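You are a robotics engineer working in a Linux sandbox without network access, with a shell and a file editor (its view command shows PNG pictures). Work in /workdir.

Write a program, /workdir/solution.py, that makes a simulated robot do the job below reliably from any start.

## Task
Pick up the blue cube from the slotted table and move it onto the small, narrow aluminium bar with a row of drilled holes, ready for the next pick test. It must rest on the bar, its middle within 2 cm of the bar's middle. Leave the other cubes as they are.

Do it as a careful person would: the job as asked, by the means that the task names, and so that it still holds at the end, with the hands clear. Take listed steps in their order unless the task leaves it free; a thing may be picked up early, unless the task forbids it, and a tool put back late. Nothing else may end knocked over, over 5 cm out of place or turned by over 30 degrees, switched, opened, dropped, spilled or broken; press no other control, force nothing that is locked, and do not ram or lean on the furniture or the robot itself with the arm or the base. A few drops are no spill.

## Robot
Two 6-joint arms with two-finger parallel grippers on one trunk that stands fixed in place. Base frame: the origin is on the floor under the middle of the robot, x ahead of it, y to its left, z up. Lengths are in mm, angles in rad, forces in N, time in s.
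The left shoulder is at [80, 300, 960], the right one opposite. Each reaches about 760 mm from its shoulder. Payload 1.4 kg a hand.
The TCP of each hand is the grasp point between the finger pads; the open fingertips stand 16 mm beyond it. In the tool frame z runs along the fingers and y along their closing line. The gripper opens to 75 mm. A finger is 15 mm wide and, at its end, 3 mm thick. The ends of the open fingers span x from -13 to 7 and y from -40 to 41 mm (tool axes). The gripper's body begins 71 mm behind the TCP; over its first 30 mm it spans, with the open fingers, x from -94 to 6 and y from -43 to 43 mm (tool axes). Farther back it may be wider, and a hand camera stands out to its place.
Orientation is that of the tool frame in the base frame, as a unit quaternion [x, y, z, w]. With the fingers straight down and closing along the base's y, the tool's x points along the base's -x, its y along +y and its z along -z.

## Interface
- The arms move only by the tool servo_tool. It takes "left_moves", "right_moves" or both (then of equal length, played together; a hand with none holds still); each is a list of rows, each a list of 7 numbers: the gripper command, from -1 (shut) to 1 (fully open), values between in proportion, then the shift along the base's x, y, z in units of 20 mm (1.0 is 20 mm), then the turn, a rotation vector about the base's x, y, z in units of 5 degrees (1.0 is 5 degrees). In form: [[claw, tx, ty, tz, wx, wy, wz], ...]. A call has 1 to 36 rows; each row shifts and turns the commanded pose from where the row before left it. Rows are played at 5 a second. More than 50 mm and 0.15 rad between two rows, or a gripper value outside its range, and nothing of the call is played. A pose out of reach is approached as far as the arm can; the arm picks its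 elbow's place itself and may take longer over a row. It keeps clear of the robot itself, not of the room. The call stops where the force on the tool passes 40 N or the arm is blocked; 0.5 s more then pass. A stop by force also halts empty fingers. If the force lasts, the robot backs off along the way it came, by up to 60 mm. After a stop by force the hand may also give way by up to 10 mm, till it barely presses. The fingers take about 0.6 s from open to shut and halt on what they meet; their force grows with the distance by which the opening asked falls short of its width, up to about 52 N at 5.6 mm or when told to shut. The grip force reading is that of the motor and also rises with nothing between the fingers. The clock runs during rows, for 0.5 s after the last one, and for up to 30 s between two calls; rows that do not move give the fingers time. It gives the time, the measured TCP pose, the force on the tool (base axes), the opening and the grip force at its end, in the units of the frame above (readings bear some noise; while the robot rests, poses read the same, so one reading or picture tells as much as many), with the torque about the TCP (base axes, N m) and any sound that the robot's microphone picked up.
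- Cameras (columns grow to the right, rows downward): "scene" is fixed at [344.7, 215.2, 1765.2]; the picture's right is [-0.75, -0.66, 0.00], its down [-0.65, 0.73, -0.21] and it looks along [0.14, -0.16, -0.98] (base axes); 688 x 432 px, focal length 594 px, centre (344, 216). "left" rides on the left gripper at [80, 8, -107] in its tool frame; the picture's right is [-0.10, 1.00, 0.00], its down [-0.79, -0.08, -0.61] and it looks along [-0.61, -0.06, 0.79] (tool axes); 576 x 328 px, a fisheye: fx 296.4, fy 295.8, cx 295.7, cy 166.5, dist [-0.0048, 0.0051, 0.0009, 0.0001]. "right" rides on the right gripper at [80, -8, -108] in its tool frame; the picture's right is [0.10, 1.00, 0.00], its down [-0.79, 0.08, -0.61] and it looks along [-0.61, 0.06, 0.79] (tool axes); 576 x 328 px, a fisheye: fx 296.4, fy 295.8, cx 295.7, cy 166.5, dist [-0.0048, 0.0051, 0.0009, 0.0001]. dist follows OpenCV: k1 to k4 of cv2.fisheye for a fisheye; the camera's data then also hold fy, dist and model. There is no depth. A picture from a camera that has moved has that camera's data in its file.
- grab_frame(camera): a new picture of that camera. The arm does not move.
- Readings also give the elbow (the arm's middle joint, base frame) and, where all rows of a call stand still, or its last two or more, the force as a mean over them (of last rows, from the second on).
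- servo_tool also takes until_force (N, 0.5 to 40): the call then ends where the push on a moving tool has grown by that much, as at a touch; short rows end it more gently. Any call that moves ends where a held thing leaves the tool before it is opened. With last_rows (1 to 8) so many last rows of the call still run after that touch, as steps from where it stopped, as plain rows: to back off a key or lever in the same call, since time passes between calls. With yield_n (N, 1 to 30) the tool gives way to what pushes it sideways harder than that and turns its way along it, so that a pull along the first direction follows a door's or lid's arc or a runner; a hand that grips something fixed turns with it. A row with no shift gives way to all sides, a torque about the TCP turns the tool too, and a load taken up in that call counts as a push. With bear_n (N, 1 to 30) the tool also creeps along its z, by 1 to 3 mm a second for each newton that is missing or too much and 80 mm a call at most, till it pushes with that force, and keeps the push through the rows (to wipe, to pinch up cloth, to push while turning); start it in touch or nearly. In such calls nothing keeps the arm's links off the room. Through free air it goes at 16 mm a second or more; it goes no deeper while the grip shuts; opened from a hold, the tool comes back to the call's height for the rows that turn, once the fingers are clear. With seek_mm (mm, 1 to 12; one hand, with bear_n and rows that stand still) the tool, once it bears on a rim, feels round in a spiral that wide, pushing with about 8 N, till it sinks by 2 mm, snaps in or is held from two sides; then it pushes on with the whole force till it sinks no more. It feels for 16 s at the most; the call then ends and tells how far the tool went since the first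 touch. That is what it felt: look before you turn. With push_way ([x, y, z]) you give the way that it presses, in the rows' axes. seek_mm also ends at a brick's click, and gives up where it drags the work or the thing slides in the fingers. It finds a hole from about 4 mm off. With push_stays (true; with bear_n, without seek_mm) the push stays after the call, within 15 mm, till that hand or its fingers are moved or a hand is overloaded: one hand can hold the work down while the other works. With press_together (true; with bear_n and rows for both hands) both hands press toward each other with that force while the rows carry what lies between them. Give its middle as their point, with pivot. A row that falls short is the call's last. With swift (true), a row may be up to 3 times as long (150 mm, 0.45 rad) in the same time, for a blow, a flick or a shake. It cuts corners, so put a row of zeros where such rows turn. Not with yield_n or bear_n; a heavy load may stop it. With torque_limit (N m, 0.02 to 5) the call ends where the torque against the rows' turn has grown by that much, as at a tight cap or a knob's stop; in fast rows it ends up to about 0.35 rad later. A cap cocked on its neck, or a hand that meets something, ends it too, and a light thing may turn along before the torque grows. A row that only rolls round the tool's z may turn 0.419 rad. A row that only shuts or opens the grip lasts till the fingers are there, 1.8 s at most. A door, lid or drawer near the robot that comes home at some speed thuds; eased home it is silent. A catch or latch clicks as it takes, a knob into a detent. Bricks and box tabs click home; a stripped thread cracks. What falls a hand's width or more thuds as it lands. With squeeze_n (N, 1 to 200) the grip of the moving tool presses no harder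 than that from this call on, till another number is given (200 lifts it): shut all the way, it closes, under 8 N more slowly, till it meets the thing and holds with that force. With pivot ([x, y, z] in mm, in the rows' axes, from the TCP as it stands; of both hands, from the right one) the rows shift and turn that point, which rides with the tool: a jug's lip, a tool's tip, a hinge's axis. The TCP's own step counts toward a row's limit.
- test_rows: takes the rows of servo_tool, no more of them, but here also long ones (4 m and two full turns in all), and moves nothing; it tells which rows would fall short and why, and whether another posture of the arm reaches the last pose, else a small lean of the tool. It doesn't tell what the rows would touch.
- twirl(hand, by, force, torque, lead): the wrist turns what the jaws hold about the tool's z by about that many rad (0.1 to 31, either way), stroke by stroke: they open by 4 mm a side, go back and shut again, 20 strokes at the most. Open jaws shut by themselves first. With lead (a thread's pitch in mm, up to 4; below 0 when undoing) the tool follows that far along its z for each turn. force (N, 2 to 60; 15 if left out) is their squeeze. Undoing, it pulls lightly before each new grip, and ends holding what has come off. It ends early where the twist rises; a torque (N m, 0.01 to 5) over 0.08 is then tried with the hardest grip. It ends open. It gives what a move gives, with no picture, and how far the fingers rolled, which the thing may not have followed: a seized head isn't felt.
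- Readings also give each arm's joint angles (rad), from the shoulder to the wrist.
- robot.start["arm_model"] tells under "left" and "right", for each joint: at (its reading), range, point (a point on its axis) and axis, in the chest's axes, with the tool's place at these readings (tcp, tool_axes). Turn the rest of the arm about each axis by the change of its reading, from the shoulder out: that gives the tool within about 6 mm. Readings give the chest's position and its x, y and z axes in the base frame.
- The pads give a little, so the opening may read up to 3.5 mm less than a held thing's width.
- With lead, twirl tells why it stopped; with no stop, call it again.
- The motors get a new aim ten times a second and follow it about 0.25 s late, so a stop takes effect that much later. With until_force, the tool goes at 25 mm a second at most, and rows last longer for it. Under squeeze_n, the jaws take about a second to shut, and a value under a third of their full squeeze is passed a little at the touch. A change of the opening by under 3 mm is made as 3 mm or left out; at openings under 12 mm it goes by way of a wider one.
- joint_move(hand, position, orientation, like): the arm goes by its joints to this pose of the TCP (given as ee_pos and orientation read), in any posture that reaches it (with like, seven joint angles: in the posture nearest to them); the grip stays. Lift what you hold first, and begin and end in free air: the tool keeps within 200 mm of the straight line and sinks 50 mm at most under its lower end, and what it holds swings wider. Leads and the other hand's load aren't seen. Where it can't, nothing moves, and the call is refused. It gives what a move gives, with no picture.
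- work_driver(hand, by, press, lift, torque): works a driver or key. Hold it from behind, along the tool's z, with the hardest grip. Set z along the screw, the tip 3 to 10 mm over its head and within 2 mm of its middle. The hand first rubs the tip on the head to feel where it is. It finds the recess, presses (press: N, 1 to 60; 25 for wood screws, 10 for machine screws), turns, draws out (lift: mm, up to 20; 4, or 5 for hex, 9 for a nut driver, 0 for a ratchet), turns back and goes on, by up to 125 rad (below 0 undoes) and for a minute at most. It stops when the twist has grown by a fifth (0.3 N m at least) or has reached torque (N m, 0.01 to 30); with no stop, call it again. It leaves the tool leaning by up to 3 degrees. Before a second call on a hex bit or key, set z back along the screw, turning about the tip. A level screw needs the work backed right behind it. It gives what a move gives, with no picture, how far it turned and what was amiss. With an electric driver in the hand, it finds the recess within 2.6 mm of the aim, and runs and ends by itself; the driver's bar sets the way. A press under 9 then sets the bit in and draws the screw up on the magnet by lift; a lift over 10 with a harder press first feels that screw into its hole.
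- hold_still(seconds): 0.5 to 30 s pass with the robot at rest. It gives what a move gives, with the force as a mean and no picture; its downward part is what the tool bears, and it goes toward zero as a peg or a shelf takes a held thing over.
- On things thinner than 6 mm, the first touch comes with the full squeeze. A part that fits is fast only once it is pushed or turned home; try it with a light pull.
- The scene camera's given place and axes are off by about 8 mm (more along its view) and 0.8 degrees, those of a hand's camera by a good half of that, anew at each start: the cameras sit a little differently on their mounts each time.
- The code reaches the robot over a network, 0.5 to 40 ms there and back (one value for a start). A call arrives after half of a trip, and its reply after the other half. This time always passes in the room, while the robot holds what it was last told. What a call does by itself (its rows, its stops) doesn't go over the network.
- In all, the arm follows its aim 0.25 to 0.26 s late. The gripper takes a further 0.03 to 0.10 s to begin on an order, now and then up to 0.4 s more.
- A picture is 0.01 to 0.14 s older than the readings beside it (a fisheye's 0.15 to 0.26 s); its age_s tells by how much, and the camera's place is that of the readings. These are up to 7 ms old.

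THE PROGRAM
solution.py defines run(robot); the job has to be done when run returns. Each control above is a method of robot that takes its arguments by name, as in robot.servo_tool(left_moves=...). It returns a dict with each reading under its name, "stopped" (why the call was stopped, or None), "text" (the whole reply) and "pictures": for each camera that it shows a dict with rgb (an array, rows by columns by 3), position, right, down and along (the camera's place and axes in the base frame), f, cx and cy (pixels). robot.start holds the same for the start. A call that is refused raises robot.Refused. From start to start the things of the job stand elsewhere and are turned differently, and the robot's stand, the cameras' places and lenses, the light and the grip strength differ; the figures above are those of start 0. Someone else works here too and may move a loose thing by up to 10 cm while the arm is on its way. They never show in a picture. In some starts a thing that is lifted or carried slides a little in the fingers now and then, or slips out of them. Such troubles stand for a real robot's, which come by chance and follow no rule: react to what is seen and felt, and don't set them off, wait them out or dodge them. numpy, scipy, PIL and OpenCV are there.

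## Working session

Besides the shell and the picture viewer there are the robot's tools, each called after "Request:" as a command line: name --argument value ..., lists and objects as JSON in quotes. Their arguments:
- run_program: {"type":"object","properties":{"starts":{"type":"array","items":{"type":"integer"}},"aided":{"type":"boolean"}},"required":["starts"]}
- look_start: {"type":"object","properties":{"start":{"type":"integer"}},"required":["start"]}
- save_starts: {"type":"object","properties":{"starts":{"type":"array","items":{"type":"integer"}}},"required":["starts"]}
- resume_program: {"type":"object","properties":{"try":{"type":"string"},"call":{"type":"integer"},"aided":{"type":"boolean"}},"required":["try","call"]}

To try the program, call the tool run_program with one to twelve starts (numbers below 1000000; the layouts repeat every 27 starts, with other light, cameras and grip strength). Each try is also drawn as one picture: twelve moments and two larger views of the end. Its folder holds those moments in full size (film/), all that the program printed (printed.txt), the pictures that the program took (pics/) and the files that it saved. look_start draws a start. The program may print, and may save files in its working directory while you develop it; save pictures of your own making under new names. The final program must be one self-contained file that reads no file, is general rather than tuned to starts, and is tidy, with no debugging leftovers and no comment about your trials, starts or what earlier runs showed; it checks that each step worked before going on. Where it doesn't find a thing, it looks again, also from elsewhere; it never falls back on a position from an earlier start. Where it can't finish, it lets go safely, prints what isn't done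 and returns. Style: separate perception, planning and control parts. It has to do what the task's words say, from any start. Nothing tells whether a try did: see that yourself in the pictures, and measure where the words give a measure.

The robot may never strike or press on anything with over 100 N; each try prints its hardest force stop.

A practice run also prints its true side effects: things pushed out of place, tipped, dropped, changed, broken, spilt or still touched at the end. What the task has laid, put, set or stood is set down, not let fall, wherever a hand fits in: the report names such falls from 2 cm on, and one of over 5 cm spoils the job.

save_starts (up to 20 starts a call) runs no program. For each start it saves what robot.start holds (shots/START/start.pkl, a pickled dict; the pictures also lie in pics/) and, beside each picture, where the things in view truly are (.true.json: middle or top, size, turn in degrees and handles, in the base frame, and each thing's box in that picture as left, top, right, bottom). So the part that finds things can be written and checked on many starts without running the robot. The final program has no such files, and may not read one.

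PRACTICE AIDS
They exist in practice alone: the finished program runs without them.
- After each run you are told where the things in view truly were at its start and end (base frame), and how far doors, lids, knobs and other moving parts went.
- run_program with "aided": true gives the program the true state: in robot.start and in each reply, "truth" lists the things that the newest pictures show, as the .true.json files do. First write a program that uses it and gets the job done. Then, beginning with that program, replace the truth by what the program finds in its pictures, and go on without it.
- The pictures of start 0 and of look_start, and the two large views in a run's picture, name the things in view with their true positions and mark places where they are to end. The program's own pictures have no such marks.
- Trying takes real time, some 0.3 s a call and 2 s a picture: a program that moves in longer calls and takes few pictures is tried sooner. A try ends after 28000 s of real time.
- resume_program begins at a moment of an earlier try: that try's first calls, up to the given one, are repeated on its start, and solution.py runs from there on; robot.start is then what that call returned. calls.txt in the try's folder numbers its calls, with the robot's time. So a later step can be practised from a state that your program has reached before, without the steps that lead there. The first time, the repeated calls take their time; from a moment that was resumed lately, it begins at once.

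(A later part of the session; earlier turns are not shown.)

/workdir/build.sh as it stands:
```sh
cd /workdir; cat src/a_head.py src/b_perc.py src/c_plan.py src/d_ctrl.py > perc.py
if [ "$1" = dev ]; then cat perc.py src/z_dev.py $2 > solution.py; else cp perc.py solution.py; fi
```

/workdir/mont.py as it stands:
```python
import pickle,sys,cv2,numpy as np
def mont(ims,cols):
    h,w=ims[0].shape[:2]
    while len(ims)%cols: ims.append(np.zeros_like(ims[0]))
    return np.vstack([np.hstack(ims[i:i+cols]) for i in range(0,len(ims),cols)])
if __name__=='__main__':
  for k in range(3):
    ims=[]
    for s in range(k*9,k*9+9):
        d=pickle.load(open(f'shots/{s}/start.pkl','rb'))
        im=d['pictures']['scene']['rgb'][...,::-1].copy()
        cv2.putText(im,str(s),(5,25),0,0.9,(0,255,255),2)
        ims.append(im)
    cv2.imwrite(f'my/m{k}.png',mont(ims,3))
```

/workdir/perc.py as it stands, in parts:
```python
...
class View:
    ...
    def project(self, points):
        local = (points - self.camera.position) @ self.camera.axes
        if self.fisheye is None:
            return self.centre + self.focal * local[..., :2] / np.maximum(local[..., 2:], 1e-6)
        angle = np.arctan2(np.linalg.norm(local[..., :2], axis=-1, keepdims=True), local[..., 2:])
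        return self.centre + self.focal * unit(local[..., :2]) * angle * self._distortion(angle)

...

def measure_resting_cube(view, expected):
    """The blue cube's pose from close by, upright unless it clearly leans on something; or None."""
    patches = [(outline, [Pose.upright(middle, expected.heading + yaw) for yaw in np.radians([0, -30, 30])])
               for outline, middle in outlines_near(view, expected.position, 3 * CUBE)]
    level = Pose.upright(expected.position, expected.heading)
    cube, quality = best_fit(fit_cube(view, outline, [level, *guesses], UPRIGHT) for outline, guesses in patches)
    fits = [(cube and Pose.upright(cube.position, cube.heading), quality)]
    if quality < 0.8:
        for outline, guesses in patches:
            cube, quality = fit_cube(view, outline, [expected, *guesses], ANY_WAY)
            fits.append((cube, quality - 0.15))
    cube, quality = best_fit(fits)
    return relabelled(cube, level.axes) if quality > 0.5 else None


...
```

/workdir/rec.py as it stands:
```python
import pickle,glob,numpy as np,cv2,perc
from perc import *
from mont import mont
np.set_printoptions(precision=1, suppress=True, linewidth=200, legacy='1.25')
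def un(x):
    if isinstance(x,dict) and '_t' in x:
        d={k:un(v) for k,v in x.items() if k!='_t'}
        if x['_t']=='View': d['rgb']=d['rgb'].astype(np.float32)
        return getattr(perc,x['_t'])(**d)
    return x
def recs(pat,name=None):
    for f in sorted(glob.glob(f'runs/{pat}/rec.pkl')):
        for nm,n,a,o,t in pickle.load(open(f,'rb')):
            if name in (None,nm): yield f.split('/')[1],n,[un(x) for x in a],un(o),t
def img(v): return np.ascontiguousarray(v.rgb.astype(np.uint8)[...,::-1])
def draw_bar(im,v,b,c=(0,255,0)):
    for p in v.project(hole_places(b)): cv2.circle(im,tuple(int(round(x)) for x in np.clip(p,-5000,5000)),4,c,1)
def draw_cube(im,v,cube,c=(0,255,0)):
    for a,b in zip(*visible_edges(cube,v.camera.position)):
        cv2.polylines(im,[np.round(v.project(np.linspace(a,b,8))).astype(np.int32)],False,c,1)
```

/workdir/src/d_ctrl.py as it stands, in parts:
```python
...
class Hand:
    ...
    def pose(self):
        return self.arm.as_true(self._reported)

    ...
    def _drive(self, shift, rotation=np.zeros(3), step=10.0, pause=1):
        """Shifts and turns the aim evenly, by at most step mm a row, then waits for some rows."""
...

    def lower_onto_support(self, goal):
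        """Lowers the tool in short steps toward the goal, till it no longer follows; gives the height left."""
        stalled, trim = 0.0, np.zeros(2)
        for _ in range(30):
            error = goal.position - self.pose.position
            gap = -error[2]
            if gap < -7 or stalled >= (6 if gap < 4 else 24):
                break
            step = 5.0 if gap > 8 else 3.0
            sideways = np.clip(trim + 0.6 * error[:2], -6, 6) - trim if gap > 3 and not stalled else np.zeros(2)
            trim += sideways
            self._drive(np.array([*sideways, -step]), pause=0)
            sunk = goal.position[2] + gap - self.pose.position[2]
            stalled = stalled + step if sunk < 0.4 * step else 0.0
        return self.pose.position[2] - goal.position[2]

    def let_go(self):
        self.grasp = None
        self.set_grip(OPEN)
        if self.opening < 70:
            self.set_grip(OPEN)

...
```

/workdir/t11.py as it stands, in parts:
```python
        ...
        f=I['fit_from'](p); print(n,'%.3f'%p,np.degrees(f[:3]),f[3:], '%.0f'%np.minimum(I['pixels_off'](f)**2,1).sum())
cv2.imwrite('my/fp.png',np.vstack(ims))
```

```bash
cd /workdir; grep -v 'park' runs/006_start22/trace.txt | sed 's/measure_//; s/array//' | cut -c1-190 | tail -42; tail -4 runs/006_start18/trace.txt
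```

```text
    7 resting_cube left [537.2 -84.7 873.4] -24 lean 0.0 true [535.0, -81.0, 875.0] 66.0 tilt 0 ERR [ 2.2 -3.7 -1.6] -0.3 0.1s
8 16.0 l pick/close_in/move aim [496.1 -66.2 922.5] err [-3.7  3.5  3.4] tilt 44 slack 67 F [-4.0, 4.0, -0.9] 74.9  
    9 fit_slots left (([ 0. , -0.1, -0.3]), 90.7, -0.7)
    9 resting_cube left [537.3 -83.9 873.6] -24 lean 0.0 true [535.0, -81.0, 875.0] 66.0 tilt 0 ERR [ 2.3 -2.9 -1.4] -0.3 0.3s
10 17.4 l pick/close_in/move aim [503.8 -68.8 914.7] err [-4.1  2.4  3.5] tilt 44 slack 63 F [-6.1, 4.3, -1.4] 74.9  
11 19.5 l pick/close_in/move aim [534.2 -82.5 879.2] err [-3.7  0.3  5.8] tilt 44 slack 43 F [-6.7, 4.2, -0.7] 74.9  
12 20.6 l pick/close_in/nudge aim [538.  -82.5 874.3] err [-3.2  1.8  4.1] tilt 44 slack 42 F [-4.7, 4.4, -1.0] 74.9  
    13 fit_slots left (([-0. ,  0.2,  0. ]), 43.7, 0.2)
    13 resting_cube left [536.1 -83.8 874.3] -23 lean 0.0 true [535.0, -81.0, 875.0] 66.0 tilt 0 ERR [ 1.1 -2.8 -0.7] 0.8 0.2s
14 22.4 l pick/set_grip aim [538.  -82.5 874.3] err [-2.6  0.8  4.4] tilt 44 slack 42 F [-3.8, 3.3, -0.2] 49.2  
15 24.7 l pick/move aim [535.4 -81.7 922.6] err [ -3.8   1.4 -16.5] tilt 44 slack 30 F [-0.2, 1.0, -2.5] 49.2  
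    16 fit_slots left (([-0. ,  0.1,  0.1]), 74.0, -1.2)
    16 held_cube left [533.7 -80.8 900.6] -23 lean 1.4 true [534.0, -77.0, 901.0] 65.0 tilt 2 ERR [-0.3 -3.8 -0.4] 1.8 0.2s
17 25.8 l deliver/see_bar/carry/move aim [531.1 -80.2 923.4] err [ -2.7   3.5 -11.2] tilt 42 slack 26 F [-8.5, 7.5, -3.5] 49.2  
18 29.3 l deliver/see_bar/carry/move aim [568.4  94.9 923.3] err [-1.7  0.7 -8.2] tilt 43 slack 91 F [4.7, -3.0, -0.1] 49.2  
    19 fit_slots left (([-0.5, -0.5, -0.1]), 86.6, 2.7)
    19 held_cube left [568.5  95.3 914.3] -22 lean 0.3 true [567.0, 96.0, 914.0] 67.0 tilt 2 ERR [ 1.5 -0.7  0.3] 0.9 0.0s
    19 find_bar left [570.5  95.6 861.2] 158 lean 0.0 true [570.0, 97.0, 856.0] 158.0 tilt 0 ERR [ 0.5 -1.4  5.2] -0.3 0.0s
20 30.6 l deliver/set_down/carry/move aim [568.   96.1 918.6] err [-3.5  0.5 -3.1] tilt 42 slack 87 F [-3.3, 1.3, -2.6] 49.2  
    21 fit_slots left (([-0.1, -0. , -0. ]), 89.2, 0.4)
    21 held_cube left [566.5  96.4 915.1] -22 lean 0.8 true [565.0, 97.0, 915.0] 67.0 tilt 2 ERR [ 1.5 -0.6  0.1] 0.9 0.0s
22 31.6 l deliver/set_down/nudge aim [572.   96.1 918.6] err [-2.7 -0.8  3. ] tilt 42 slack 83 F [-4.0, 1.3, -1.3] 49.2  
23 32.3 l deliver/set_down/lower_onto_support aim [571.2  96.7 913.6] err [-1.  -1.1  7.7] tilt 42 slack 86 F [0.4, -1.1, 0.9] 49.2  
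24 33.0 l deliver/set_down/lower_onto_support aim [571.2  96.7 908.6] err [-1.9 -0.4  5.5] tilt 42 slack 88 F [-1.5, 0.1, 0.6] 49.2  
25 33.8 l deliver/set_down/lower_onto_support aim [570.3  96.6 903.6] err [-2.3  0.   4.8] tilt 42 slack 90 F [1.4, -0.7, 1.7] 49.2  
26 34.5 l deliver/set_down/lower_onto_support aim [570.3  96.3 898.6] err [-1.8 -0.4  5.5] tilt 42 slack 92 F [-0.5, 0.4, 0.6] 49.2  
27 35.2 l deliver/set_down/lower_onto_support aim [570.   96.5 893.6] err [-0.9 -0.3  6.3] tilt 42 slack 94 F [-1.1, -0.9, 3.1] 49.2  
28 35.9 l deliver/set_down/lower_onto_support aim [569.3  96.4 888.6] err [-0.4 -0.4  5.3] tilt 42 slack 96 F [-1.6, 0.5, 1.3] 49.2  
29 36.6 l deliver/set_down/lower_onto_support aim [568.7  96.5 885.6] err [-0.5 -0.1  5.6] tilt 42 slack 98 F [-0.6, -0.4, 0.6] 49.2  
30 37.3 l deliver/set_down/lower_onto_support aim [568.5  96.4 882.6] err [ 0.7 -0.6  7.7] tilt 42 slack 99 F [0.4, -0.2, 2.9] 49.2  
31 38.0 l deliver/set_down/lower_onto_support aim [568.5  96.4 879.6] err [ 2.1 -1.  10.9] tilt 42 slack 100 F [0.7, 0.3, 3.3] 49.2  
32 38.7 l deliver/set_down/lower_onto_support aim [568.5  96.4 876.6] err [ 3.  -1.7 13.7] tilt 42 slack 101 F [0.7, -0.9, 4.9] 49.2  
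33 39.5 l deliver/set_down/lower_onto_support aim [568.5  96.4 873.6] err [ 3.9 -2.7 16.9] tilt 42 slack 101 F [-0.6, -0.8, 3.4] 49.2  
34 40.2 l deliver/set_down/lower_onto_support aim [568.5  96.4 870.6] err [ 5.1 -2.6 20. ] tilt 42 slack 102 F [2.0, -1.0, 5.6] 49.2  
35 40.9 l deliver/set_down/lower_onto_support aim [568.5  96.4 867.6] err [ 6.8 -3.5 23.1] tilt 42 slack 103 F [-1.5, 0.6, 3.5] 49.2  
36 41.6 l deliver/set_down/lower_onto_support aim [568.5  96.4 864.6] err [ 8.2 -3.8 26. ] tilt 42 slack 104 F [-0.5, -1.1, 5.2] 49.2  
37 42.3 l deliver/set_down/lower_onto_support aim [568.5  96.4 861.6] err [ 9.9 -4.7 29.3] tilt 42 slack 105 F [0.5, -1.4, 5.6] 49.2  
38 43.6 l deliver/set_down/let_go/set_grip aim [568.5  96.4 861.6] err [ 4.1 -2.  11.7] tilt 42 slack 105 F [-0.8, -0.6, 0.3] 74.9  
    41 fit_slots scene (([0. , 0.5, 1. ]), 891.1, -0.9)
    41 find_bar scene [563.2  90.6 860.9] 158 lean 0.0 true [570.0, 97.0, 856.0] 158.0 tilt 0 ERR [-6.8 -6.4  4.9] -0.1 0.0s
    41 find_cube scene [575.8  86.5 873.9] -24 lean 0.0 true [578.0, 94.0, 887.0] 66.0 tilt 0 ERR [ -2.2  -7.5 -13.1] -0.0 0.2s
    41 find_cube scene [570.1  86.6 885.9] -24 lean 0.0 true [578.0, 94.0, 887.0] 66.0 tilt 0 ERR [-7.9 -7.4 -1.1] 0.1 0.2s
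    36 fit_slots scene (array([ 0.1, -0.2,  2.2]), 1002.1, -13.3)
    36 find_bar scene [393.   85.5 873.3] 81 lean 0.0 true [388.0, 84.0, 856.0] 80.0 tilt 0 ERR [ 5.   1.5 17.3] 0.6 0.0s
    36 find_cube scene [400.4  87.7 886.3] -9 lean 0.0 true [388.0, 85.0, 887.0] 80.0 tilt 0 ERR [12.4  2.7 -0.7] 0.9 0.2s
    36 find_cube scene [398.7  87.4 898.3] -9 lean 0.0 true [388.0, 85.0, 887.0] 80.0 tilt 0 ERR [10.7  2.4 11.3] 1.3 0.2s
```

Request:
run_program --starts '[1001,2002,3003,4004,5005,6006,7007,8008,9009,10010,11011,12012]' --aided true

```text
start 1001: the program ran to its end; ended at 43 s after 35 calls; force stops 0; side effects: none; picture: runs/007_start1001/film.png
truly, at the start (base frame, mm): blue cube middle [588.0, 51.0, 875.0], turned 129.0 degrees; drilled aluminium bar middle [452.0, 95.0, 856.0], turned 141.0 degrees; red cube middle [752.0, -174.0, 875.0], turned 68.0 degrees; white cube middle [827.0, -323.0, 875.0], turned 65.0 degrees
truly, at the end (base frame, mm): blue cube middle [454.0, 94.0, 887.0], turned 141.0 degrees; drilled aluminium bar middle [452.0, 95.0, 856.0], turned 141.0 degrees
Done: the blue cube rests on the bar, 2 mm from its middle.

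start 2002: the program ran to its end; ended at 53 s after 39 calls; force stops 0; side effects: none; picture: runs/007_start2002/film.png
truly, at the start (base frame, mm): blue cube middle [518.0, -61.0, 875.0], turned 110.0 degrees; drilled aluminium bar middle [513.0, 240.0, 856.0], turned 58.0 degrees; red cube middle [752.0, -174.0, 875.0], turned 68.0 degrees; white cube middle [827.0, -323.0, 875.0], turned 65.0 degrees
truly, at the end (base frame, mm): blue cube middle [514.0, 239.0, 887.0], turned 148.0 degrees; drilled aluminium bar middle [513.0, 240.0, 856.0], turned 58.0 degrees
Done: the blue cube rests on the bar, 2 mm from its middle.

start 3003: the program ran to its end; ended at 50 s after 37 calls; force stops 0; side effects: none; picture: runs/007_start3003/film.png
truly, at the start (base frame, mm): blue cube middle [412.0, -179.0, 875.0], turned 40.0 degrees; drilled aluminium bar middle [502.0, 146.0, 856.0], turned 129.0 degrees; red cube middle [702.0, -224.0, 875.0], turned 68.0 degrees; white cube middle [777.0, -373.0, 875.0], turned 65.0 degrees
truly, at the end (base frame, mm): blue cube middle [503.0, 145.0, 887.0], turned 39.0 degrees; drilled aluminium bar middle [502.0, 146.0, 856.0], turned 129.0 degrees
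Done: the blue cube rests on the bar, 2 mm from its middle.

start 4004: the program ran to its end; ended at 45 s after 35 calls; force stops 0; side effects: none; picture: runs/007_start4004/film.png
truly, at the start (base frame, mm): blue cube middle [517.0, -18.0, 875.0], turned 97.0 degrees; drilled aluminium bar middle [386.0, 95.0, 856.0], turned -120.0 degrees; red cube middle [702.0, -124.0, 875.0], turned 68.0 degrees; white cube middle [777.0, -273.0, 875.0], turned 65.0 degrees
truly, at the end (base frame, mm): blue cube middle [387.0, 96.0, 887.0], turned 150.0 degrees; drilled aluminium bar middle [386.0, 95.0, 856.0], turned -120.0 degrees
Done: the blue cube rests on the bar, 1 mm from its middle.

start 5005: the program ran to its end; ended at 47 s after 37 calls; force stops 0; side effects: none; picture: runs/007_start5005/film.png
truly, at the start (base frame, mm): blue cube middle [469.0, -95.0, 875.0], turned 164.0 degrees; drilled aluminium bar middle [449.0, 55.0, 856.0], turned 134.0 degrees; red cube middle [702.0, -174.0, 875.0], turned 68.0 degrees; white cube middle [777.0, -323.0, 875.0], turned 65.0 degrees
truly, at the end (base frame, mm): blue cube middle [450.0, 55.0, 887.0], turned -137.0 degrees; drilled aluminium bar middle [449.0, 55.0, 856.0], turned 134.0 degrees
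Done: the blue cube rests on the bar, 1 mm from its middle.

start 6006: the program ran to its end; ended at 46 s after 38 calls; force stops 0; side effects: none; picture: runs/007_start6006/film.png
truly, at the start (base frame, mm): blue cube middle [562.0, -112.0, 875.0], turned 109.0 degrees; drilled aluminium bar middle [582.0, 24.0, 856.0], turned -24.0 degrees; red cube middle [752.0, -174.0, 875.0], turned 68.0 degrees; white cube middle [827.0, -323.0, 875.0], turned 65.0 degrees
truly, at the end (base frame, mm): blue cube middle [585.0, 25.0, 887.0], turned 137.0 degrees; drilled aluminium bar middle [582.0, 24.0, 856.0], turned -24.0 degrees
Done: the blue cube rests on the bar, 3 mm from its middle.

start 7007: the program ran to its end; ended at 47 s after 35 calls; force stops 0; side effects: none; picture: runs/007_start7007/film.png
truly, at the start (base frame, mm): blue cube middle [415.0, -121.0, 875.0], turned -44.0 degrees; drilled aluminium bar middle [527.0, 131.0, 856.0], turned -161.0 degrees; red cube middle [702.0, -224.0, 875.0], turned 68.0 degrees; white cube middle [777.0, -373.0, 875.0], turned 65.0 degrees
truly, at the end (base frame, mm): blue cube middle [526.0, 130.0, 887.0], turned 19.0 degrees; drilled aluminium bar middle [527.0, 131.0, 856.0], turned -161.0 degrees
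Done: the blue cube rests on the bar, 2 mm from its middle.

start 8008: the program ran to its end; ended at 53 s after 40 calls; force stops 0; side effects: none; picture: runs/007_start8008/film.png
truly, at the start (base frame, mm): blue cube middle [581.0, -313.0, 875.0], turned 156.0 degrees; drilled aluminium bar middle [519.0, 154.0, 856.0], turned 37.0 degrees; red cube middle [802.0, -224.0, 875.0], turned 68.0 degrees
truly, at the end (base frame, mm): blue cube middle [521.0, 157.0, 887.0], turned -143.0 degrees; drilled aluminium bar middle [519.0, 154.0, 856.0], turned 37.0 degrees
Done: the blue cube rests on the bar, 3 mm from its middle.

start 9009: the program ran to its end; ended at 53 s after 41 calls; force stops 0; side effects: none; picture: runs/007_start9009/film.png
truly, at the start (base frame, mm): blue cube middle [584.0, -289.0, 875.0], turned 27.0 degrees; drilled aluminium bar middle [388.0, 84.0, 856.0], turned 80.0 degrees; red cube middle [702.0, -124.0, 875.0], turned 68.0 degrees; white cube middle [777.0, -273.0, 875.0], turned 65.0 degrees
truly, at the end (base frame, mm): blue cube middle [388.0, 85.0, 887.0], turned 80.0 degrees; drilled aluminium bar middle [388.0, 84.0, 856.0], turned 80.0 degrees
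Done: the blue cube rests on the bar, 5 mm from its middle.

start 10010: the program ran to its end; ended at 91 s after 71 calls; force stops 0; side effects: none; picture: runs/007_start10010/film.png
truly, at the start (base frame, mm): blue cube middle [637.0, -116.0, 875.0], turned -32.0 degrees; drilled aluminium bar middle [577.0, 283.0, 856.0], turned 112.0 degrees; red cube middle [752.0, -124.0, 875.0], turned 68.0 degrees; white cube middle [827.0, -273.0, 875.0], turned 65.0 degrees
truly, at the end (base frame, mm): blue cube middle [575.0, 283.0, 887.0], turned 103.0 degrees; drilled aluminium bar middle [577.0, 283.0, 856.0], turned 112.0 degrees
Done: the blue cube rests on the bar, 2 mm from its middle.

start 11011: the program ran to its end; ended at 44 s after 34 calls; force stops 0; side effects: none; picture: runs/007_start11011/film.png
truly, at the start (base frame, mm): blue cube middle [535.0, -81.0, 875.0], turned 66.0 degrees; drilled aluminium bar middle [570.0, 97.0, 856.0], turned 158.0 degrees; red cube middle [752.0, -224.0, 875.0], turned 68.0 degrees; white cube middle [827.0, -373.0, 875.0], turned 65.0 degrees
truly, at the end (base frame, mm): blue cube middle [571.0, 97.0, 887.0], turned 67.0 degrees; drilled aluminium bar middle [570.0, 97.0, 856.0], turned 158.0 degrees
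Done: the blue cube rests on the bar, 1 mm from its middle.

start 12012: the program ran to its end; ended at 48 s after 37 calls; force stops 0; side effects: none; picture: runs/007_start12012/film.png
truly, at the start (base frame, mm): blue cube middle [562.0, -122.0, 875.0], turned 122.0 degrees; drilled aluminium bar middle [484.0, 75.0, 856.0], turned 139.0 degrees; red cube middle [702.0, -124.0, 875.0], turned 68.0 degrees; white cube middle [777.0, -273.0, 875.0], turned 65.0 degrees
truly, at the end (base frame, mm): blue cube middle [486.0, 76.0, 887.0], turned 139.0 degrees; drilled aluminium bar middle [484.0, 75.0, 856.0], turned 139.0 degrees
Done: the blue cube rests on the bar, 2 mm from its middle.
```

```bash
cd /workdir; python - <<'E'
p='src/d_ctrl.py'; s=open(p).read()
old=s[s.index("    def lower_onto_support"):s.index("    def let_go")]
new='''    def lower_onto_support(self, goal):
        """Lowers the tool in short steps toward the goal, till it no longer follows; gives the height left.

        Before the tool has begun to follow, or far above the goal, a stall may be mere friction.
        """
        stalled, under_way, trim = 0.0, False, np.zeros(2)
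        for _ in range(40):
            error = goal.position - self.pose.position
            gap = -error[2]
            if gap < -7 or stalled >= (6 if gap < (10 if under_way else 4) else 22):
                break
            step = 5.0 if gap > 9 else 3.0
            sideways = np.clip(trim + 0.6 * error[:2], -6, 6) - trim if gap > 3 and not stalled else np.zeros(2)
            trim += sideways
            self._drive(np.array([*sideways, -step]), pause=0)
            sunk = goal.position[2] + gap - self.pose.position[2]
            stalled = stalled + step if sunk < 0.4 * step else 0.0
            under_way |= sunk > 0.7 * step
        return self.pose.position[2] - goal.position[2]

'''
s=s.replace(old,new)
open(p,'w').write(s)
E
sh build.sh dev
cat > moved.py <<'E'
import sys,glob,re,numpy as np
for f in sorted(glob.glob(f'runs/{sys.argv[1]}/trace.txt')):
    L=open(f).read().splitlines(); o=[]
    def pos(l):
        m=re.search(r'(scene|left|right) \[([^\]]*)\]',l); return m and np.array(m.group(2).split(),float)
    prev={}
    for l in L:
        w=l.split()
        if not l.startswith(' '):
            if 'set_grip' in l: prev.pop('cube',None)
            m=re.search(r'F \[[^\]]*\] ([\d.]+) (.*)',l)
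            if m.group(2).strip(): o.append(f'{w[0]} {m.group(1)} {m.group(2)}')
            continue
        if w[3]=='None': o.append(f'{w[0]} {w[1]} {w[2]} None'); continue
        k={'find_cube':'cube','measure_resting_cube':'cube','find_bar':'bar'}.get(w[1])
        if k:
            p=pos(l)
            if k in prev and np.linalg.norm((p-prev[k][0])[:2])>(7 if prev[k][1]==w[2]!='scene' else 25): o.append(f'{w[0]} {k} moved {np.round(p-prev[k][0])}')
            prev[k]=p,w[2]
        m=re.search(r'lean ([\d.]+)',l)
        if m and float(m.group(1))>5: o.append(f'{w[0]} {w[1][8:12]} lean {m.group(1)}')
    print(f.split('/')[1],'; '.join(o))
E
python moved.py '00[567]*'
```

```text
005_start1 19 held lean 6.0
005_start11 17 measure_held_cube right None; 19 measure_held_cube right None
005_start15 9 fit_slots left None; 13 fit_slots left None; 39 rest lean 6.2; 52 fit_slots left None
005_start16 
005_start19 
005_start2 20 find_bar left None; 20 find_bar left None; 21 find_bar scene None
005_start20 
005_start21 
005_start23 
005_start6 21 find_bar left None; 21 find_bar left None; 22 find_bar scene None; 24 find_bar left None; 24 find_bar left None
005_start7 
005_start8 
006_start10 
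006_start12 
006_start13 
006_start14 
006_start15 
006_start17 
006_start18 
006_start22 
006_start24 
006_start25 17 held lean 7.3
006_start26 37 find_bar scene None; 37 find_bar scene None; 38 find_bar scene None; 38 find_bar scene None; 40 cube moved [-10.  13.  12.]
006_start9 
007_start1001 
007_start10010 55 held lean 6.9
007_start11011 
007_start12012 
007_start2002 35 find_bar scene None; 35 find_bar scene None; 36 find_bar scene None; 36 find_bar scene None; 38 cube moved [-11.   7.  12.]
007_start3003 
007_start4004 
007_start5005 
007_start6006 
007_start7007 
007_start8008 
007_start9009 19 find_bar right None; 19 find_bar right None; 20 find_bar scene None
```

Request:
run_program --starts '[100,101,102,103,104,105,106,107,108,109,110,111]'

```text
start 100: the program ran to its end; ended at 43 s after 35 calls; force stops 0; side effects: none; picture: runs/008_start100/film.png
truly, at the start (base frame, mm): blue cube middle [465.0, -76.0, 875.0], turned 114.0 degrees; drilled aluminium bar middle [434.0, 35.0, 856.0], turned -66.0 degrees; red cube middle [702.0, -224.0, 875.0], turned 68.0 degrees; white cube middle [777.0, -373.0, 875.0], turned 65.0 degrees
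truly, at the end (base frame, mm): blue cube middle [433.0, 35.0, 887.0], turned 116.0 degrees; drilled aluminium bar middle [434.0, 35.0, 856.0], turned -65.0 degrees
Done: the blue cube rests on the bar, 2 mm from its middle.

start 101: the program ran to its end; ended at 87 s after 67 calls; force stops 0; side effects: none; picture: runs/008_start101/film.png
truly, at the start (base frame, mm): blue cube middle [637.0, -116.0, 875.0], turned -32.0 degrees; drilled aluminium bar middle [577.0, 283.0, 856.0], turned 112.0 degrees; red cube middle [752.0, -124.0, 875.0], turned 68.0 degrees; white cube middle [827.0, -273.0, 875.0], turned 65.0 degrees
truly, at the end (base frame, mm): blue cube middle [579.0, 283.0, 887.0], turned 22.0 degrees; drilled aluminium bar middle [577.0, 283.0, 856.0], turned 112.0 degrees
Done: the blue cube rests on the bar, 3 mm from its middle.

start 102: the program ran to its end; ended at 87 s after 67 calls; force stops 0; side effects: none; picture: runs/008_start102/film.png
truly, at the start (base frame, mm): blue cube middle [666.0, -111.0, 875.0], turned -17.0 degrees; drilled aluminium bar middle [552.0, 188.0, 856.0], turned 43.0 degrees; red cube middle [702.0, -224.0, 875.0], turned 68.0 degrees; white cube middle [777.0, -373.0, 875.0], turned 65.0 degrees
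truly, at the end (base frame, mm): blue cube middle [553.0, 190.0, 887.0], turned 44.0 degrees; drilled aluminium bar middle [552.0, 188.0, 856.0], turned 43.0 degrees
Done: the blue cube rests on the bar, 2 mm from its middle.

start 103: the program ran to its end; ended at 46 s after 35 calls; force stops 0; side effects: none; picture: runs/008_start103/film.png
truly, at the start (base frame, mm): blue cube middle [535.0, -81.0, 875.0], turned 66.0 degrees; drilled aluminium bar middle [570.0, 97.0, 856.0], turned 158.0 degrees; red cube middle [752.0, -224.0, 875.0], turned 68.0 degrees; white cube middle [827.0, -373.0, 875.0], turned 65.0 degrees
truly, at the end (base frame, mm): blue cube middle [573.0, 97.0, 887.0], turned 67.0 degrees; drilled aluminium bar middle [570.0, 97.0, 856.0], turned 158.0 degrees
Done: the blue cube rests on the bar, 2 mm from its middle.

start 104: the program ran to its end; ended at 43 s after 33 calls; force stops 0; side effects: none; picture: runs/008_start104/film.png
truly, at the start (base frame, mm): blue cube middle [636.0, -1.0, 875.0], turned -10.0 degrees; drilled aluminium bar middle [669.0, 102.0, 856.0], turned -59.0 degrees; red cube middle [802.0, -124.0, 875.0], turned 68.0 degrees
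truly, at the end (base frame, mm): blue cube middle [668.0, 103.0, 887.0], turned -20.0 degrees; drilled aluminium bar middle [669.0, 102.0, 856.0], turned -59.0 degrees
Done: the blue cube rests on the bar, 2 mm from its middle.

start 105: the program ran to its end; ended at 44 s after 34 calls; force stops 0; side effects: none; picture: runs/008_start105/film.png
truly, at the start (base frame, mm): blue cube middle [562.0, -122.0, 875.0], turned 122.0 degrees; drilled aluminium bar middle [484.0, 75.0, 856.0], turned 139.0 degrees; red cube middle [702.0, -124.0, 875.0], turned 68.0 degrees; white cube middle [777.0, -273.0, 875.0], turned 65.0 degrees
truly, at the end (base frame, mm): blue cube middle [486.0, 77.0, 887.0], turned 139.0 degrees; drilled aluminium bar middle [484.0, 75.0, 856.0], turned 139.0 degrees
Done: the blue cube rests on the bar, 2 mm from its middle.

start 106: the program ran to its end; ended at 49 s after 36 calls; force stops 0; side effects: none; picture: runs/008_start106/film.png
truly, at the start (base frame, mm): blue cube middle [435.0, -257.0, 875.0], turned -109.0 degrees; drilled aluminium bar middle [461.0, 134.0, 856.0], turned 64.0 degrees; red cube middle [702.0, -224.0, 875.0], turned 68.0 degrees
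truly, at the end (base frame, mm): blue cube middle [462.0, 137.0, 887.0], turned -46.0 degrees; drilled aluminium bar middle [461.0, 134.0, 856.0], turned 64.0 degrees
Done: the blue cube rests on the bar, 3 mm from its middle.

start 107: the program ran to its end; ended at 49 s after 37 calls; force stops 0; side effects: none; picture: runs/008_start107/film.png
truly, at the start (base frame, mm): blue cube middle [409.0, -151.0, 875.0], turned -134.0 degrees; drilled aluminium bar middle [531.0, 157.0, 856.0], turned -156.0 degrees; red cube middle [702.0, -174.0, 875.0], turned 68.0 degrees; white cube middle [777.0, -323.0, 875.0], turned 65.0 degrees
truly, at the end (base frame, mm): blue cube middle [530.0, 156.0, 887.0], turned -66.0 degrees; drilled aluminium bar middle [531.0, 157.0, 856.0], turned -156.0 degrees
Done: the blue cube rests on the bar, 1 mm from its middle.

start 108: the program ran to its end; ended at 47 s after 36 calls; force stops 0; side effects: none; picture: runs/008_start108/film.png
truly, at the start (base frame, mm): blue cube middle [531.0, 14.0, 875.0], turned 177.0 degrees; drilled aluminium bar middle [605.0, 235.0, 856.0], turned -166.0 degrees; red cube middle [752.0, -174.0, 875.0], turned 68.0 degrees; white cube middle [827.0, -323.0, 875.0], turned 65.0 degrees
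truly, at the end (base frame, mm): blue cube middle [607.0, 234.0, 887.0], turned -166.0 degrees; drilled aluminium bar middle [605.0, 235.0, 856.0], turned -166.0 degrees
Done: the blue cube rests on the bar, 2 mm from its middle.

start 109: the program ran to its end; ended at 46 s after 37 calls; force stops 0; side effects: none; picture: runs/008_start109/film.png
truly, at the start (base frame, mm): blue cube middle [487.0, -149.0, 875.0], turned -35.0 degrees; drilled aluminium bar middle [395.0, 21.0, 856.0], turned 147.0 degrees; red cube middle [702.0, -224.0, 875.0], turned 68.0 degrees; white cube middle [777.0, -373.0, 875.0], turned 65.0 degrees
truly, at the end (base frame, mm): blue cube middle [394.0, 22.0, 887.0], turned -33.0 degrees; drilled aluminium bar middle [393.0, 23.0, 856.0], turned 147.0 degrees
Done: the blue cube rests on the bar, 1 mm from its middle.

start 110: the program ran to its end; ended at 43 s after 34 calls; force stops 0; side effects: none; picture: runs/008_start110/film.png
truly, at the start (base frame, mm): blue cube middle [588.0, 51.0, 875.0], turned 129.0 degrees; drilled aluminium bar middle [452.0, 95.0, 856.0], turned 141.0 degrees; red cube middle [752.0, -174.0, 875.0], turned 68.0 degrees; white cube middle [827.0, -323.0, 875.0], turned 65.0 degrees
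truly, at the end (base frame, mm): blue cube middle [455.0, 93.0, 887.0], turned 141.0 degrees; drilled aluminium bar middle [452.0, 95.0, 856.0], turned 141.0 degrees
Done: the blue cube rests on the bar, 3 mm from its middle.

start 111: the program ran to its end; ended at 46 s after 36 calls; force stops 0; side effects: none; picture: runs/008_start111/film.png
truly, at the start (base frame, mm): blue cube middle [531.0, -198.0, 875.0], turned -97.0 degrees; drilled aluminium bar middle [487.0, -32.0, 856.0], turned -80.0 degrees; red cube middle [802.0, -224.0, 875.0], turned 68.0 degrees
truly, at the end (base frame, mm): blue cube middle [487.0, -32.0, 887.0], turned -79.0 degrees; drilled aluminium bar middle [487.0, -32.0, 856.0], turned -80.0 degrees
Done: the blue cube rests on the bar, 1 mm from its middle.
```

```bash
cd /workdir; python moved.py '008*'; cat > show.py <<'E'
from rec import *
import sys
ims=[]
for spec in sys.argv[1:]:
    d,n0=spec.split(':'); im=None
    for r,n,a,o,t in recs(d):
        if n!=int(n0): continue
        v=a[0]
        if im is None: im=img(v); c=None
        if isinstance(o,Pose):
            bar=len(a)>1 and isinstance(a[1],Table) and abs(o.position[2]-a[1].z-12)<.01
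            (draw_bar if bar else draw_cube)(im,v,o) if bar or v.fisheye is not None else 0
            c=v.project(o.position)
    if v.fisheye is None:
        im=cv2.resize(im,(576,328)) if c is None else cv2.warpAffine(im,np.array([[3,0,288-3*c[0]],[0,3,164-3*c[1]]]),(576,328),flags=cv2.INTER_CUBIC)
    cv2.putText(im,spec,(5,320),0,0.6,(0,255,255)); ims.append(im)
cv2.imwrite('my/fp.png',mont(ims,3))
E
python show.py 005_start11:17 005_start1:19 006_start25:17 006_start26:37 007_start2002:35 006_start26:40 005_start2:20 005_start6:21 007_start9009:19; grep -h -E ' (17|19|55) measure_held' runs/005_start1/trace.txt runs/006_start25/trace.txt runs/007_start10010/trace.txt
```

```text
008_start100 
008_start101 
008_start102 
008_start103 
008_start104 
008_start105 
008_start106 
008_start107 21 held lean 12.0
008_start108 
008_start109 
008_start110 
008_start111 
    19 measure_held_cube right [393.2  29.8 907.3] 58 lean 6.0 true [395.0, 13.0, 906.0] -33.0 tilt 5 ERR [-1.8 16.8  1.3] 0.6 0.1s
    17 measure_held_cube right [466.4 126.2 920.1] 53 lean 7.3 true [461.0, 129.0, 915.0] -36.0 tilt 3 ERR [ 5.4 -2.8  5.1] -1.3 0.2s
    19 measure_held_cube right [465.9 132.1 915.4] 55 lean 2.7 true [458.0, 136.0, 910.0] -34.0 tilt 2 ERR [ 7.9 -3.9  5.4] -1.4 0.0s
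    55 measure_held_cube left [573.5 276.2 912.8] 22 lean 6.9 true [572.0, 276.0, 918.0] 112.0 tilt 6 ERR [ 1.5  0.2 -5.2] -0.2 0.1s
```

View /workdir/my/fp.png

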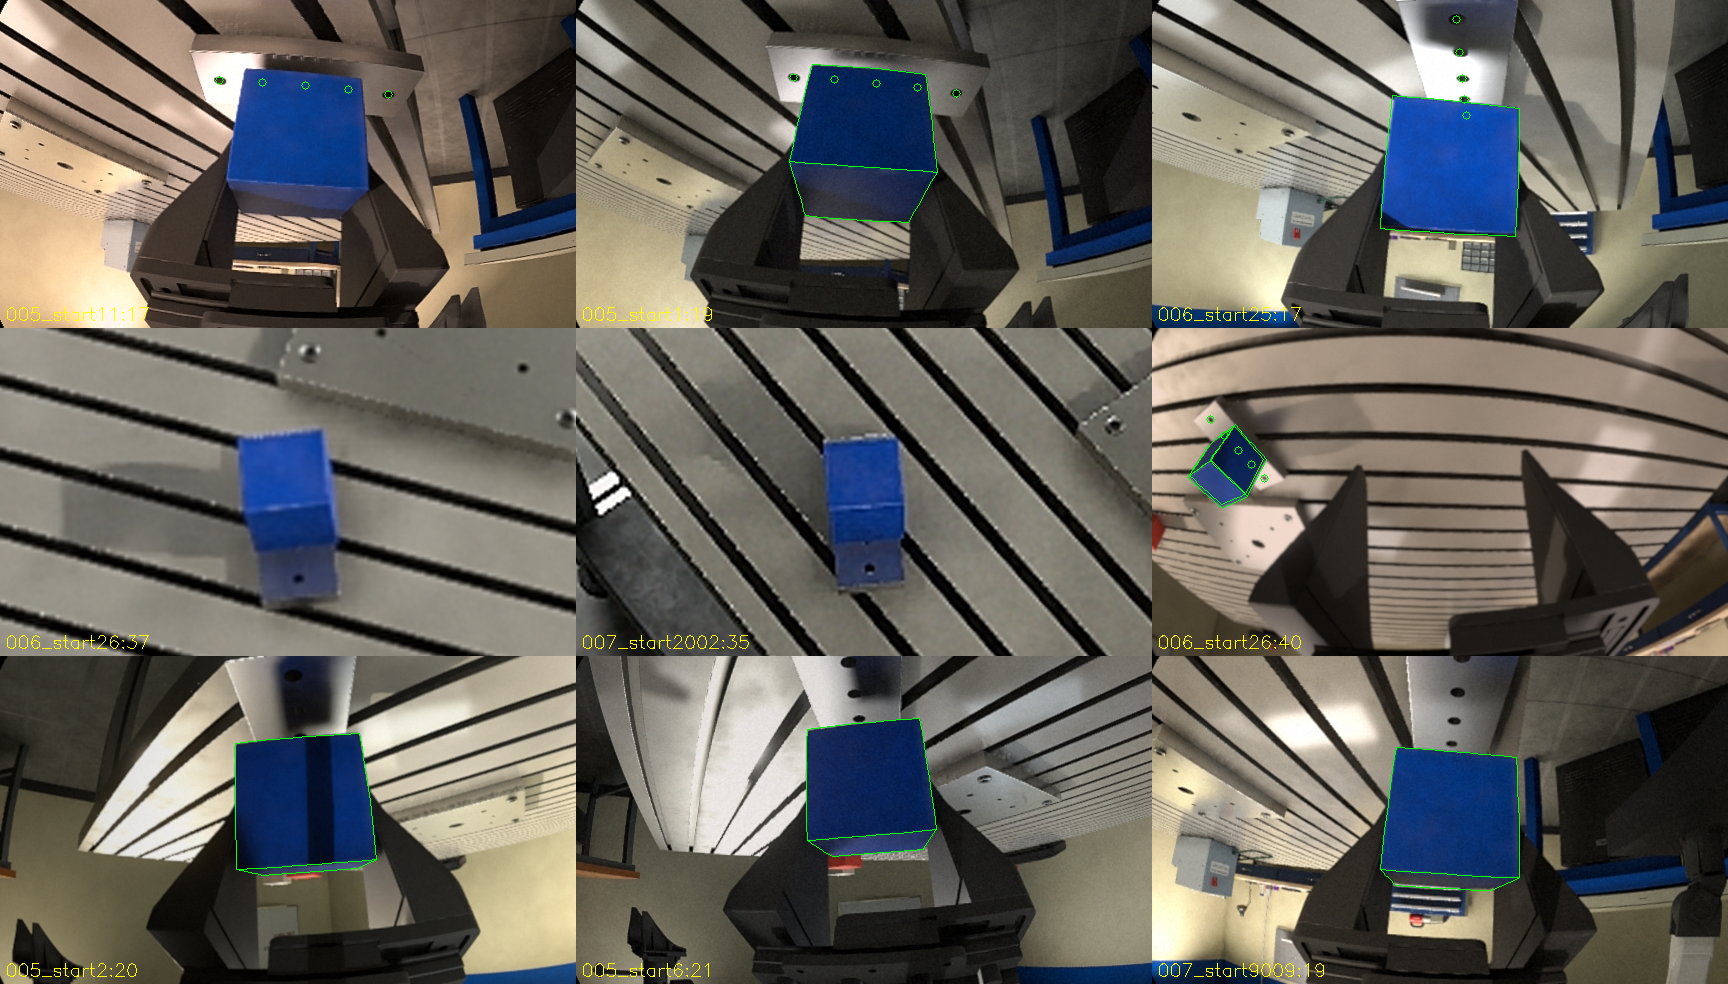

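```bash
cd /workdir; grep -v 'park' runs/008_start107/trace.txt | sed 's/measure_//; s/array//' | cut -c1-170 | sed -n 14,42p; python show.py 008_start107:16 008_start107:17 008_start107:19 008_start107:21 008_start107:23 008_start107:24 2>&1 | tail -1; grep -v 'park' runs/008_start109/trace.txt | sed 's/measure_//; s/array//' | cut -c1-170 | sed -n 18,52p
```

```text
14 21.9 l pick/close_in/nudge aim [ 412.2 -152.6  883.9] err [-2.2  0.1 -7.8] tilt 35 slack 47 F [-0.7, 0.7, -1.0] 75.0  
15 23.0 l pick/close_in/nudge aim [ 412.2 -152.6  889.9] err [-2.4  0.2 -9.9] tilt 35 slack 45 F [-0.8, 0.6, -1.5] 75.0  
    16 fit_slots left (([ 0.1,  0. , -0.1]), 61.7, -1.0)
    16 resting_cube left [ 409.5 -154.6  859.1] 45 lean 0.0  0.0s
17 24.7 l pick/set_grip aim [ 412.2 -152.6  889.9] err [-3.4  0.9 -8.4] tilt 35 slack 45 F [-0.2, -1.4, 0.1] 49.0  
18 26.6 l pick/move aim [ 408.8 -151.7  925.7] err [ -2.2   1.1 -10.9] tilt 34 slack 30 F [-1.4, 1.5, -2.1] 49.0  
    19 fit_slots left (([0. , 0. , 0.1]), 99.4, -0.0)
    19 held_cube left [ 407.5 -152.   894.1] -45 lean 1.6  0.1s
20 32.5 l deliver/see_bar/carry/move aim [529.7 152.4 924. ] err [-3.6 -1.6 -1.7] tilt 34 slack 81 F [-4.2, 2.0, -1.6] 49.0  
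    21 fit_slots left (([-1. , -0.9, -0.2]), 109.6, 5.2)
    21 held_cube left [528.9 151.6 897.3] 23 lean 12.0  0.1s
    21 find_bar left [532.  156.7 846.3] 23 lean 0.0  0.0s
22 34.4 l deliver/set_down/carry/move aim [531.  156.2 928.7] err [-3.5 -0.6  0.2] tilt 22 slack 35 F [-6.6, 2.4, -2.1] 49.0  
    23 fit_slots left (([0.2, 0. , 0.2]), 140.4, -0.2)
    23 held_cube left [528.7 155.8 903.9] 23 lean 0.9  0.1s
24 35.5 l deliver/set_down/nudge aim [534.3 156.2 928.7] err [-3.2 -1.  -0.3] tilt 22 slack 33 F [-6.9, 2.7, -2.2] 49.0  
25 36.2 l deliver/set_down/lower_onto_support aim [534.3 156.9 923.7] err [-1.4 -1.2  4.7] tilt 22 slack 35 F [-0.6, -1.1, 1.5] 49.0  
26 36.9 l deliver/set_down/lower_onto_support aim [534.3 156.9 918.7] err [-2.4 -0.7  3.7] tilt 22 slack 37 F [0.3, -0.7, 1.8] 49.0  
27 37.6 l deliver/set_down/lower_onto_support aim [533.8 157.  913.7] err [-2.3 -0.6  2.3] tilt 22 slack 40 F [8.3, -3.6, 1.9] 49.0  
28 38.3 l deliver/set_down/lower_onto_support aim [533.5 157.  908.7] err [-2.2 -0.9  1. ] tilt 22 slack 42 F [4.7, -1.4, 1.0] 49.0  
29 39.1 l deliver/set_down/lower_onto_support aim [533.4 157.2 903.7] err [-2.6 -0.8  0.5] tilt 22 slack 44 F [1.7, -0.4, 1.2] 49.0  
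30 39.8 l deliver/set_down/lower_onto_support aim [533.5 157.1 900.7] err [-2.  -1.   2.1] tilt 22 slack 45 F [1.3, -0.7, 1.2] 49.0  
31 40.5 l deliver/set_down/lower_onto_support aim [533.3 157.3 897.7] err [-2.1 -1.   2.2] tilt 22 slack 47 F [2.7, -2.5, 2.3] 49.0  
32 41.2 l deliver/set_down/lower_onto_support aim [533.2 157.3 894.7] err [-1.8 -1.1  4.3] tilt 22 slack 48 F [4.0, -1.9, 3.4] 49.0  
33 41.9 l deliver/set_down/lower_onto_support aim [533.2 157.3 891.7] err [-1.6 -1.3  7. ] tilt 22 slack 49 F [7.2, -2.5, 5.8] 49.0  
34 43.7 l deliver/set_down/let_go/set_grip aim [533.2 157.3 891.7] err [-2.  -1.7  7.9] tilt 22 slack 49 F [1.9, -0.2, 0.8] 75.0  
    37 fit_slots scene (([-0.3,  0.7,  0. ]), 950.6, 13.3)
    37 find_bar scene [525.7 147.1 846.7] 24 lean 0.0  0.0s
    37 find_cube scene [528.3 147.  859.7] 22 lean 0.0  0.1s
ValueError: all the input arrays must have same number of dimensions, but the array at index 0 has 3 dimension(s) and the array at index 1 has 1 dimension(s)
    16 held_cube right [ 484.6 -142.2  901.5] 55 lean 1.6  0.1s
17 26.9 r deliver/see_bar/carry/move aim [395.   28.2 922.8] err [-2.9 -2.7 -0.9] tilt 25 slack 89 F [-3.3, -4.1, -1.7] 49.0  
    18 fit_slots right (([-0. , -0.1,  0. ]), 131.7, -1.4)
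    18 held_cube right [393.   27.4 908.6] 58 lean 0.7  0.2s
    18 find_bar right [391.3  36.2 853.6] 148 lean 0.0  0.0s
19 28.3 r deliver/see_bar/carry/move aim [390.1  34.  924.2] err [-1.  -1.7 -0.6] tilt 24 slack 86 F [-3.0, -2.7, -1.0] 49.0  
    20 fit_slots right (([ 0. , -0.1,  0. ]), 134.3, 0.3)
    20 held_cube right [389.9  34.6 910.5] 58 lean 0.4  0.2s
    20 find_bar right [391.2  36.7 853.6] 148 lean 0.0  0.0s
21 29.8 r deliver/set_down/carry/move aim [390.1  34.4 923.7] err [-1.1 -2.1 -1. ] tilt 24 slack 86 F [-2.8, -3.1, -2.4] 49.0  
    22 fit_slots right (([-0.,  0., -0.]), 133.5, -0.1)
    22 held_cube right [389.6  34.4 909.3] 58 lean 0.1  0.3s
23 30.9 r deliver/set_down/lower_onto_support aim [391.   35.8 918.7] err [-1.9 -2.9  0.7] tilt 24 slack 88 F [-3.9, -2.8, -0.3] 49.0  
24 31.7 r deliver/set_down/lower_onto_support aim [391.6  36.8 913.7] err [-0.9 -2.1  4.1] tilt 24 slack 89 F [-1.3, -2.6, -0.1] 49.0  
25 32.4 r deliver/set_down/lower_onto_support aim [391.6  36.8 908.7] err [ 0.3 -0.1  6.1] tilt 24 slack 91 F [0.4, -0.3, 1.3] 49.0  
26 33.1 r deliver/set_down/lower_onto_support aim [390.6  35.6 903.7] err [-1.2 -1.3  3.3] tilt 24 slack 93 F [0.5, 0.2, 0.2] 49.0  
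27 33.8 r deliver/set_down/lower_onto_support aim [391.   35.8 898.7] err [ 0.1 -0.1  6.7] tilt 24 slack 95 F [-0.1, -0.8, 2.1] 49.0  
28 34.6 r deliver/set_down/lower_onto_support aim [391.   35.8 893.7] err [-0.3 -0.3  6.1] tilt 24 slack 97 F [4.1, 3.3, 1.7] 49.0  
29 35.3 r deliver/set_down/lower_onto_support aim [390.7  35.2 890.7] err [ 0.  -0.7  6.3] tilt 24 slack 98 F [2.2, 2.0, 2.2] 49.0  
30 36.0 r deliver/set_down/lower_onto_support aim [390.3  35.3 887.7] err [-0.1  0.1  6.2] tilt 24 slack 99 F [0.1, -1.6, 1.8] 49.0  
31 36.7 r deliver/set_down/lower_onto_support aim [390.3  35.3 884.7] err [0.2 0.1 6.5] tilt 24 slack 100 F [1.0, -0.3, 1.9] 49.0  
32 37.4 r deliver/set_down/lower_onto_support aim [390.3  35.3 881.7] err [1.2 0.8 9.2] tilt 24 slack 101 F [1.4, 1.4, 3.8] 49.0  
33 38.2 r deliver/set_down/lower_onto_support aim [390.3  35.3 878.7] err [ 1.1  1.  12. ] tilt 24 slack 102 F [2.4, 2.4, 6.9] 49.0  
34 39.5 r deliver/set_down/let_go/set_grip aim [390.3  35.3 878.7] err [1.6 0.9 9.9] tilt 24 slack 102 F [-1.7, -3.1, 1.8] 75.0  
    37 fit_slots scene (([ 0.5, -0.4,  1.7]), 941.8, 6.7)
    37 find_bar scene [390.6  17.6 853.3] 147 lean 0.0  0.0s
    37 find_cube scene [391.8  19.4 866.3] -32 lean 0.0  0.1s
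    37 find_cube scene [390.7  16.9 878.3] -31 lean 0.0  0.1s
```

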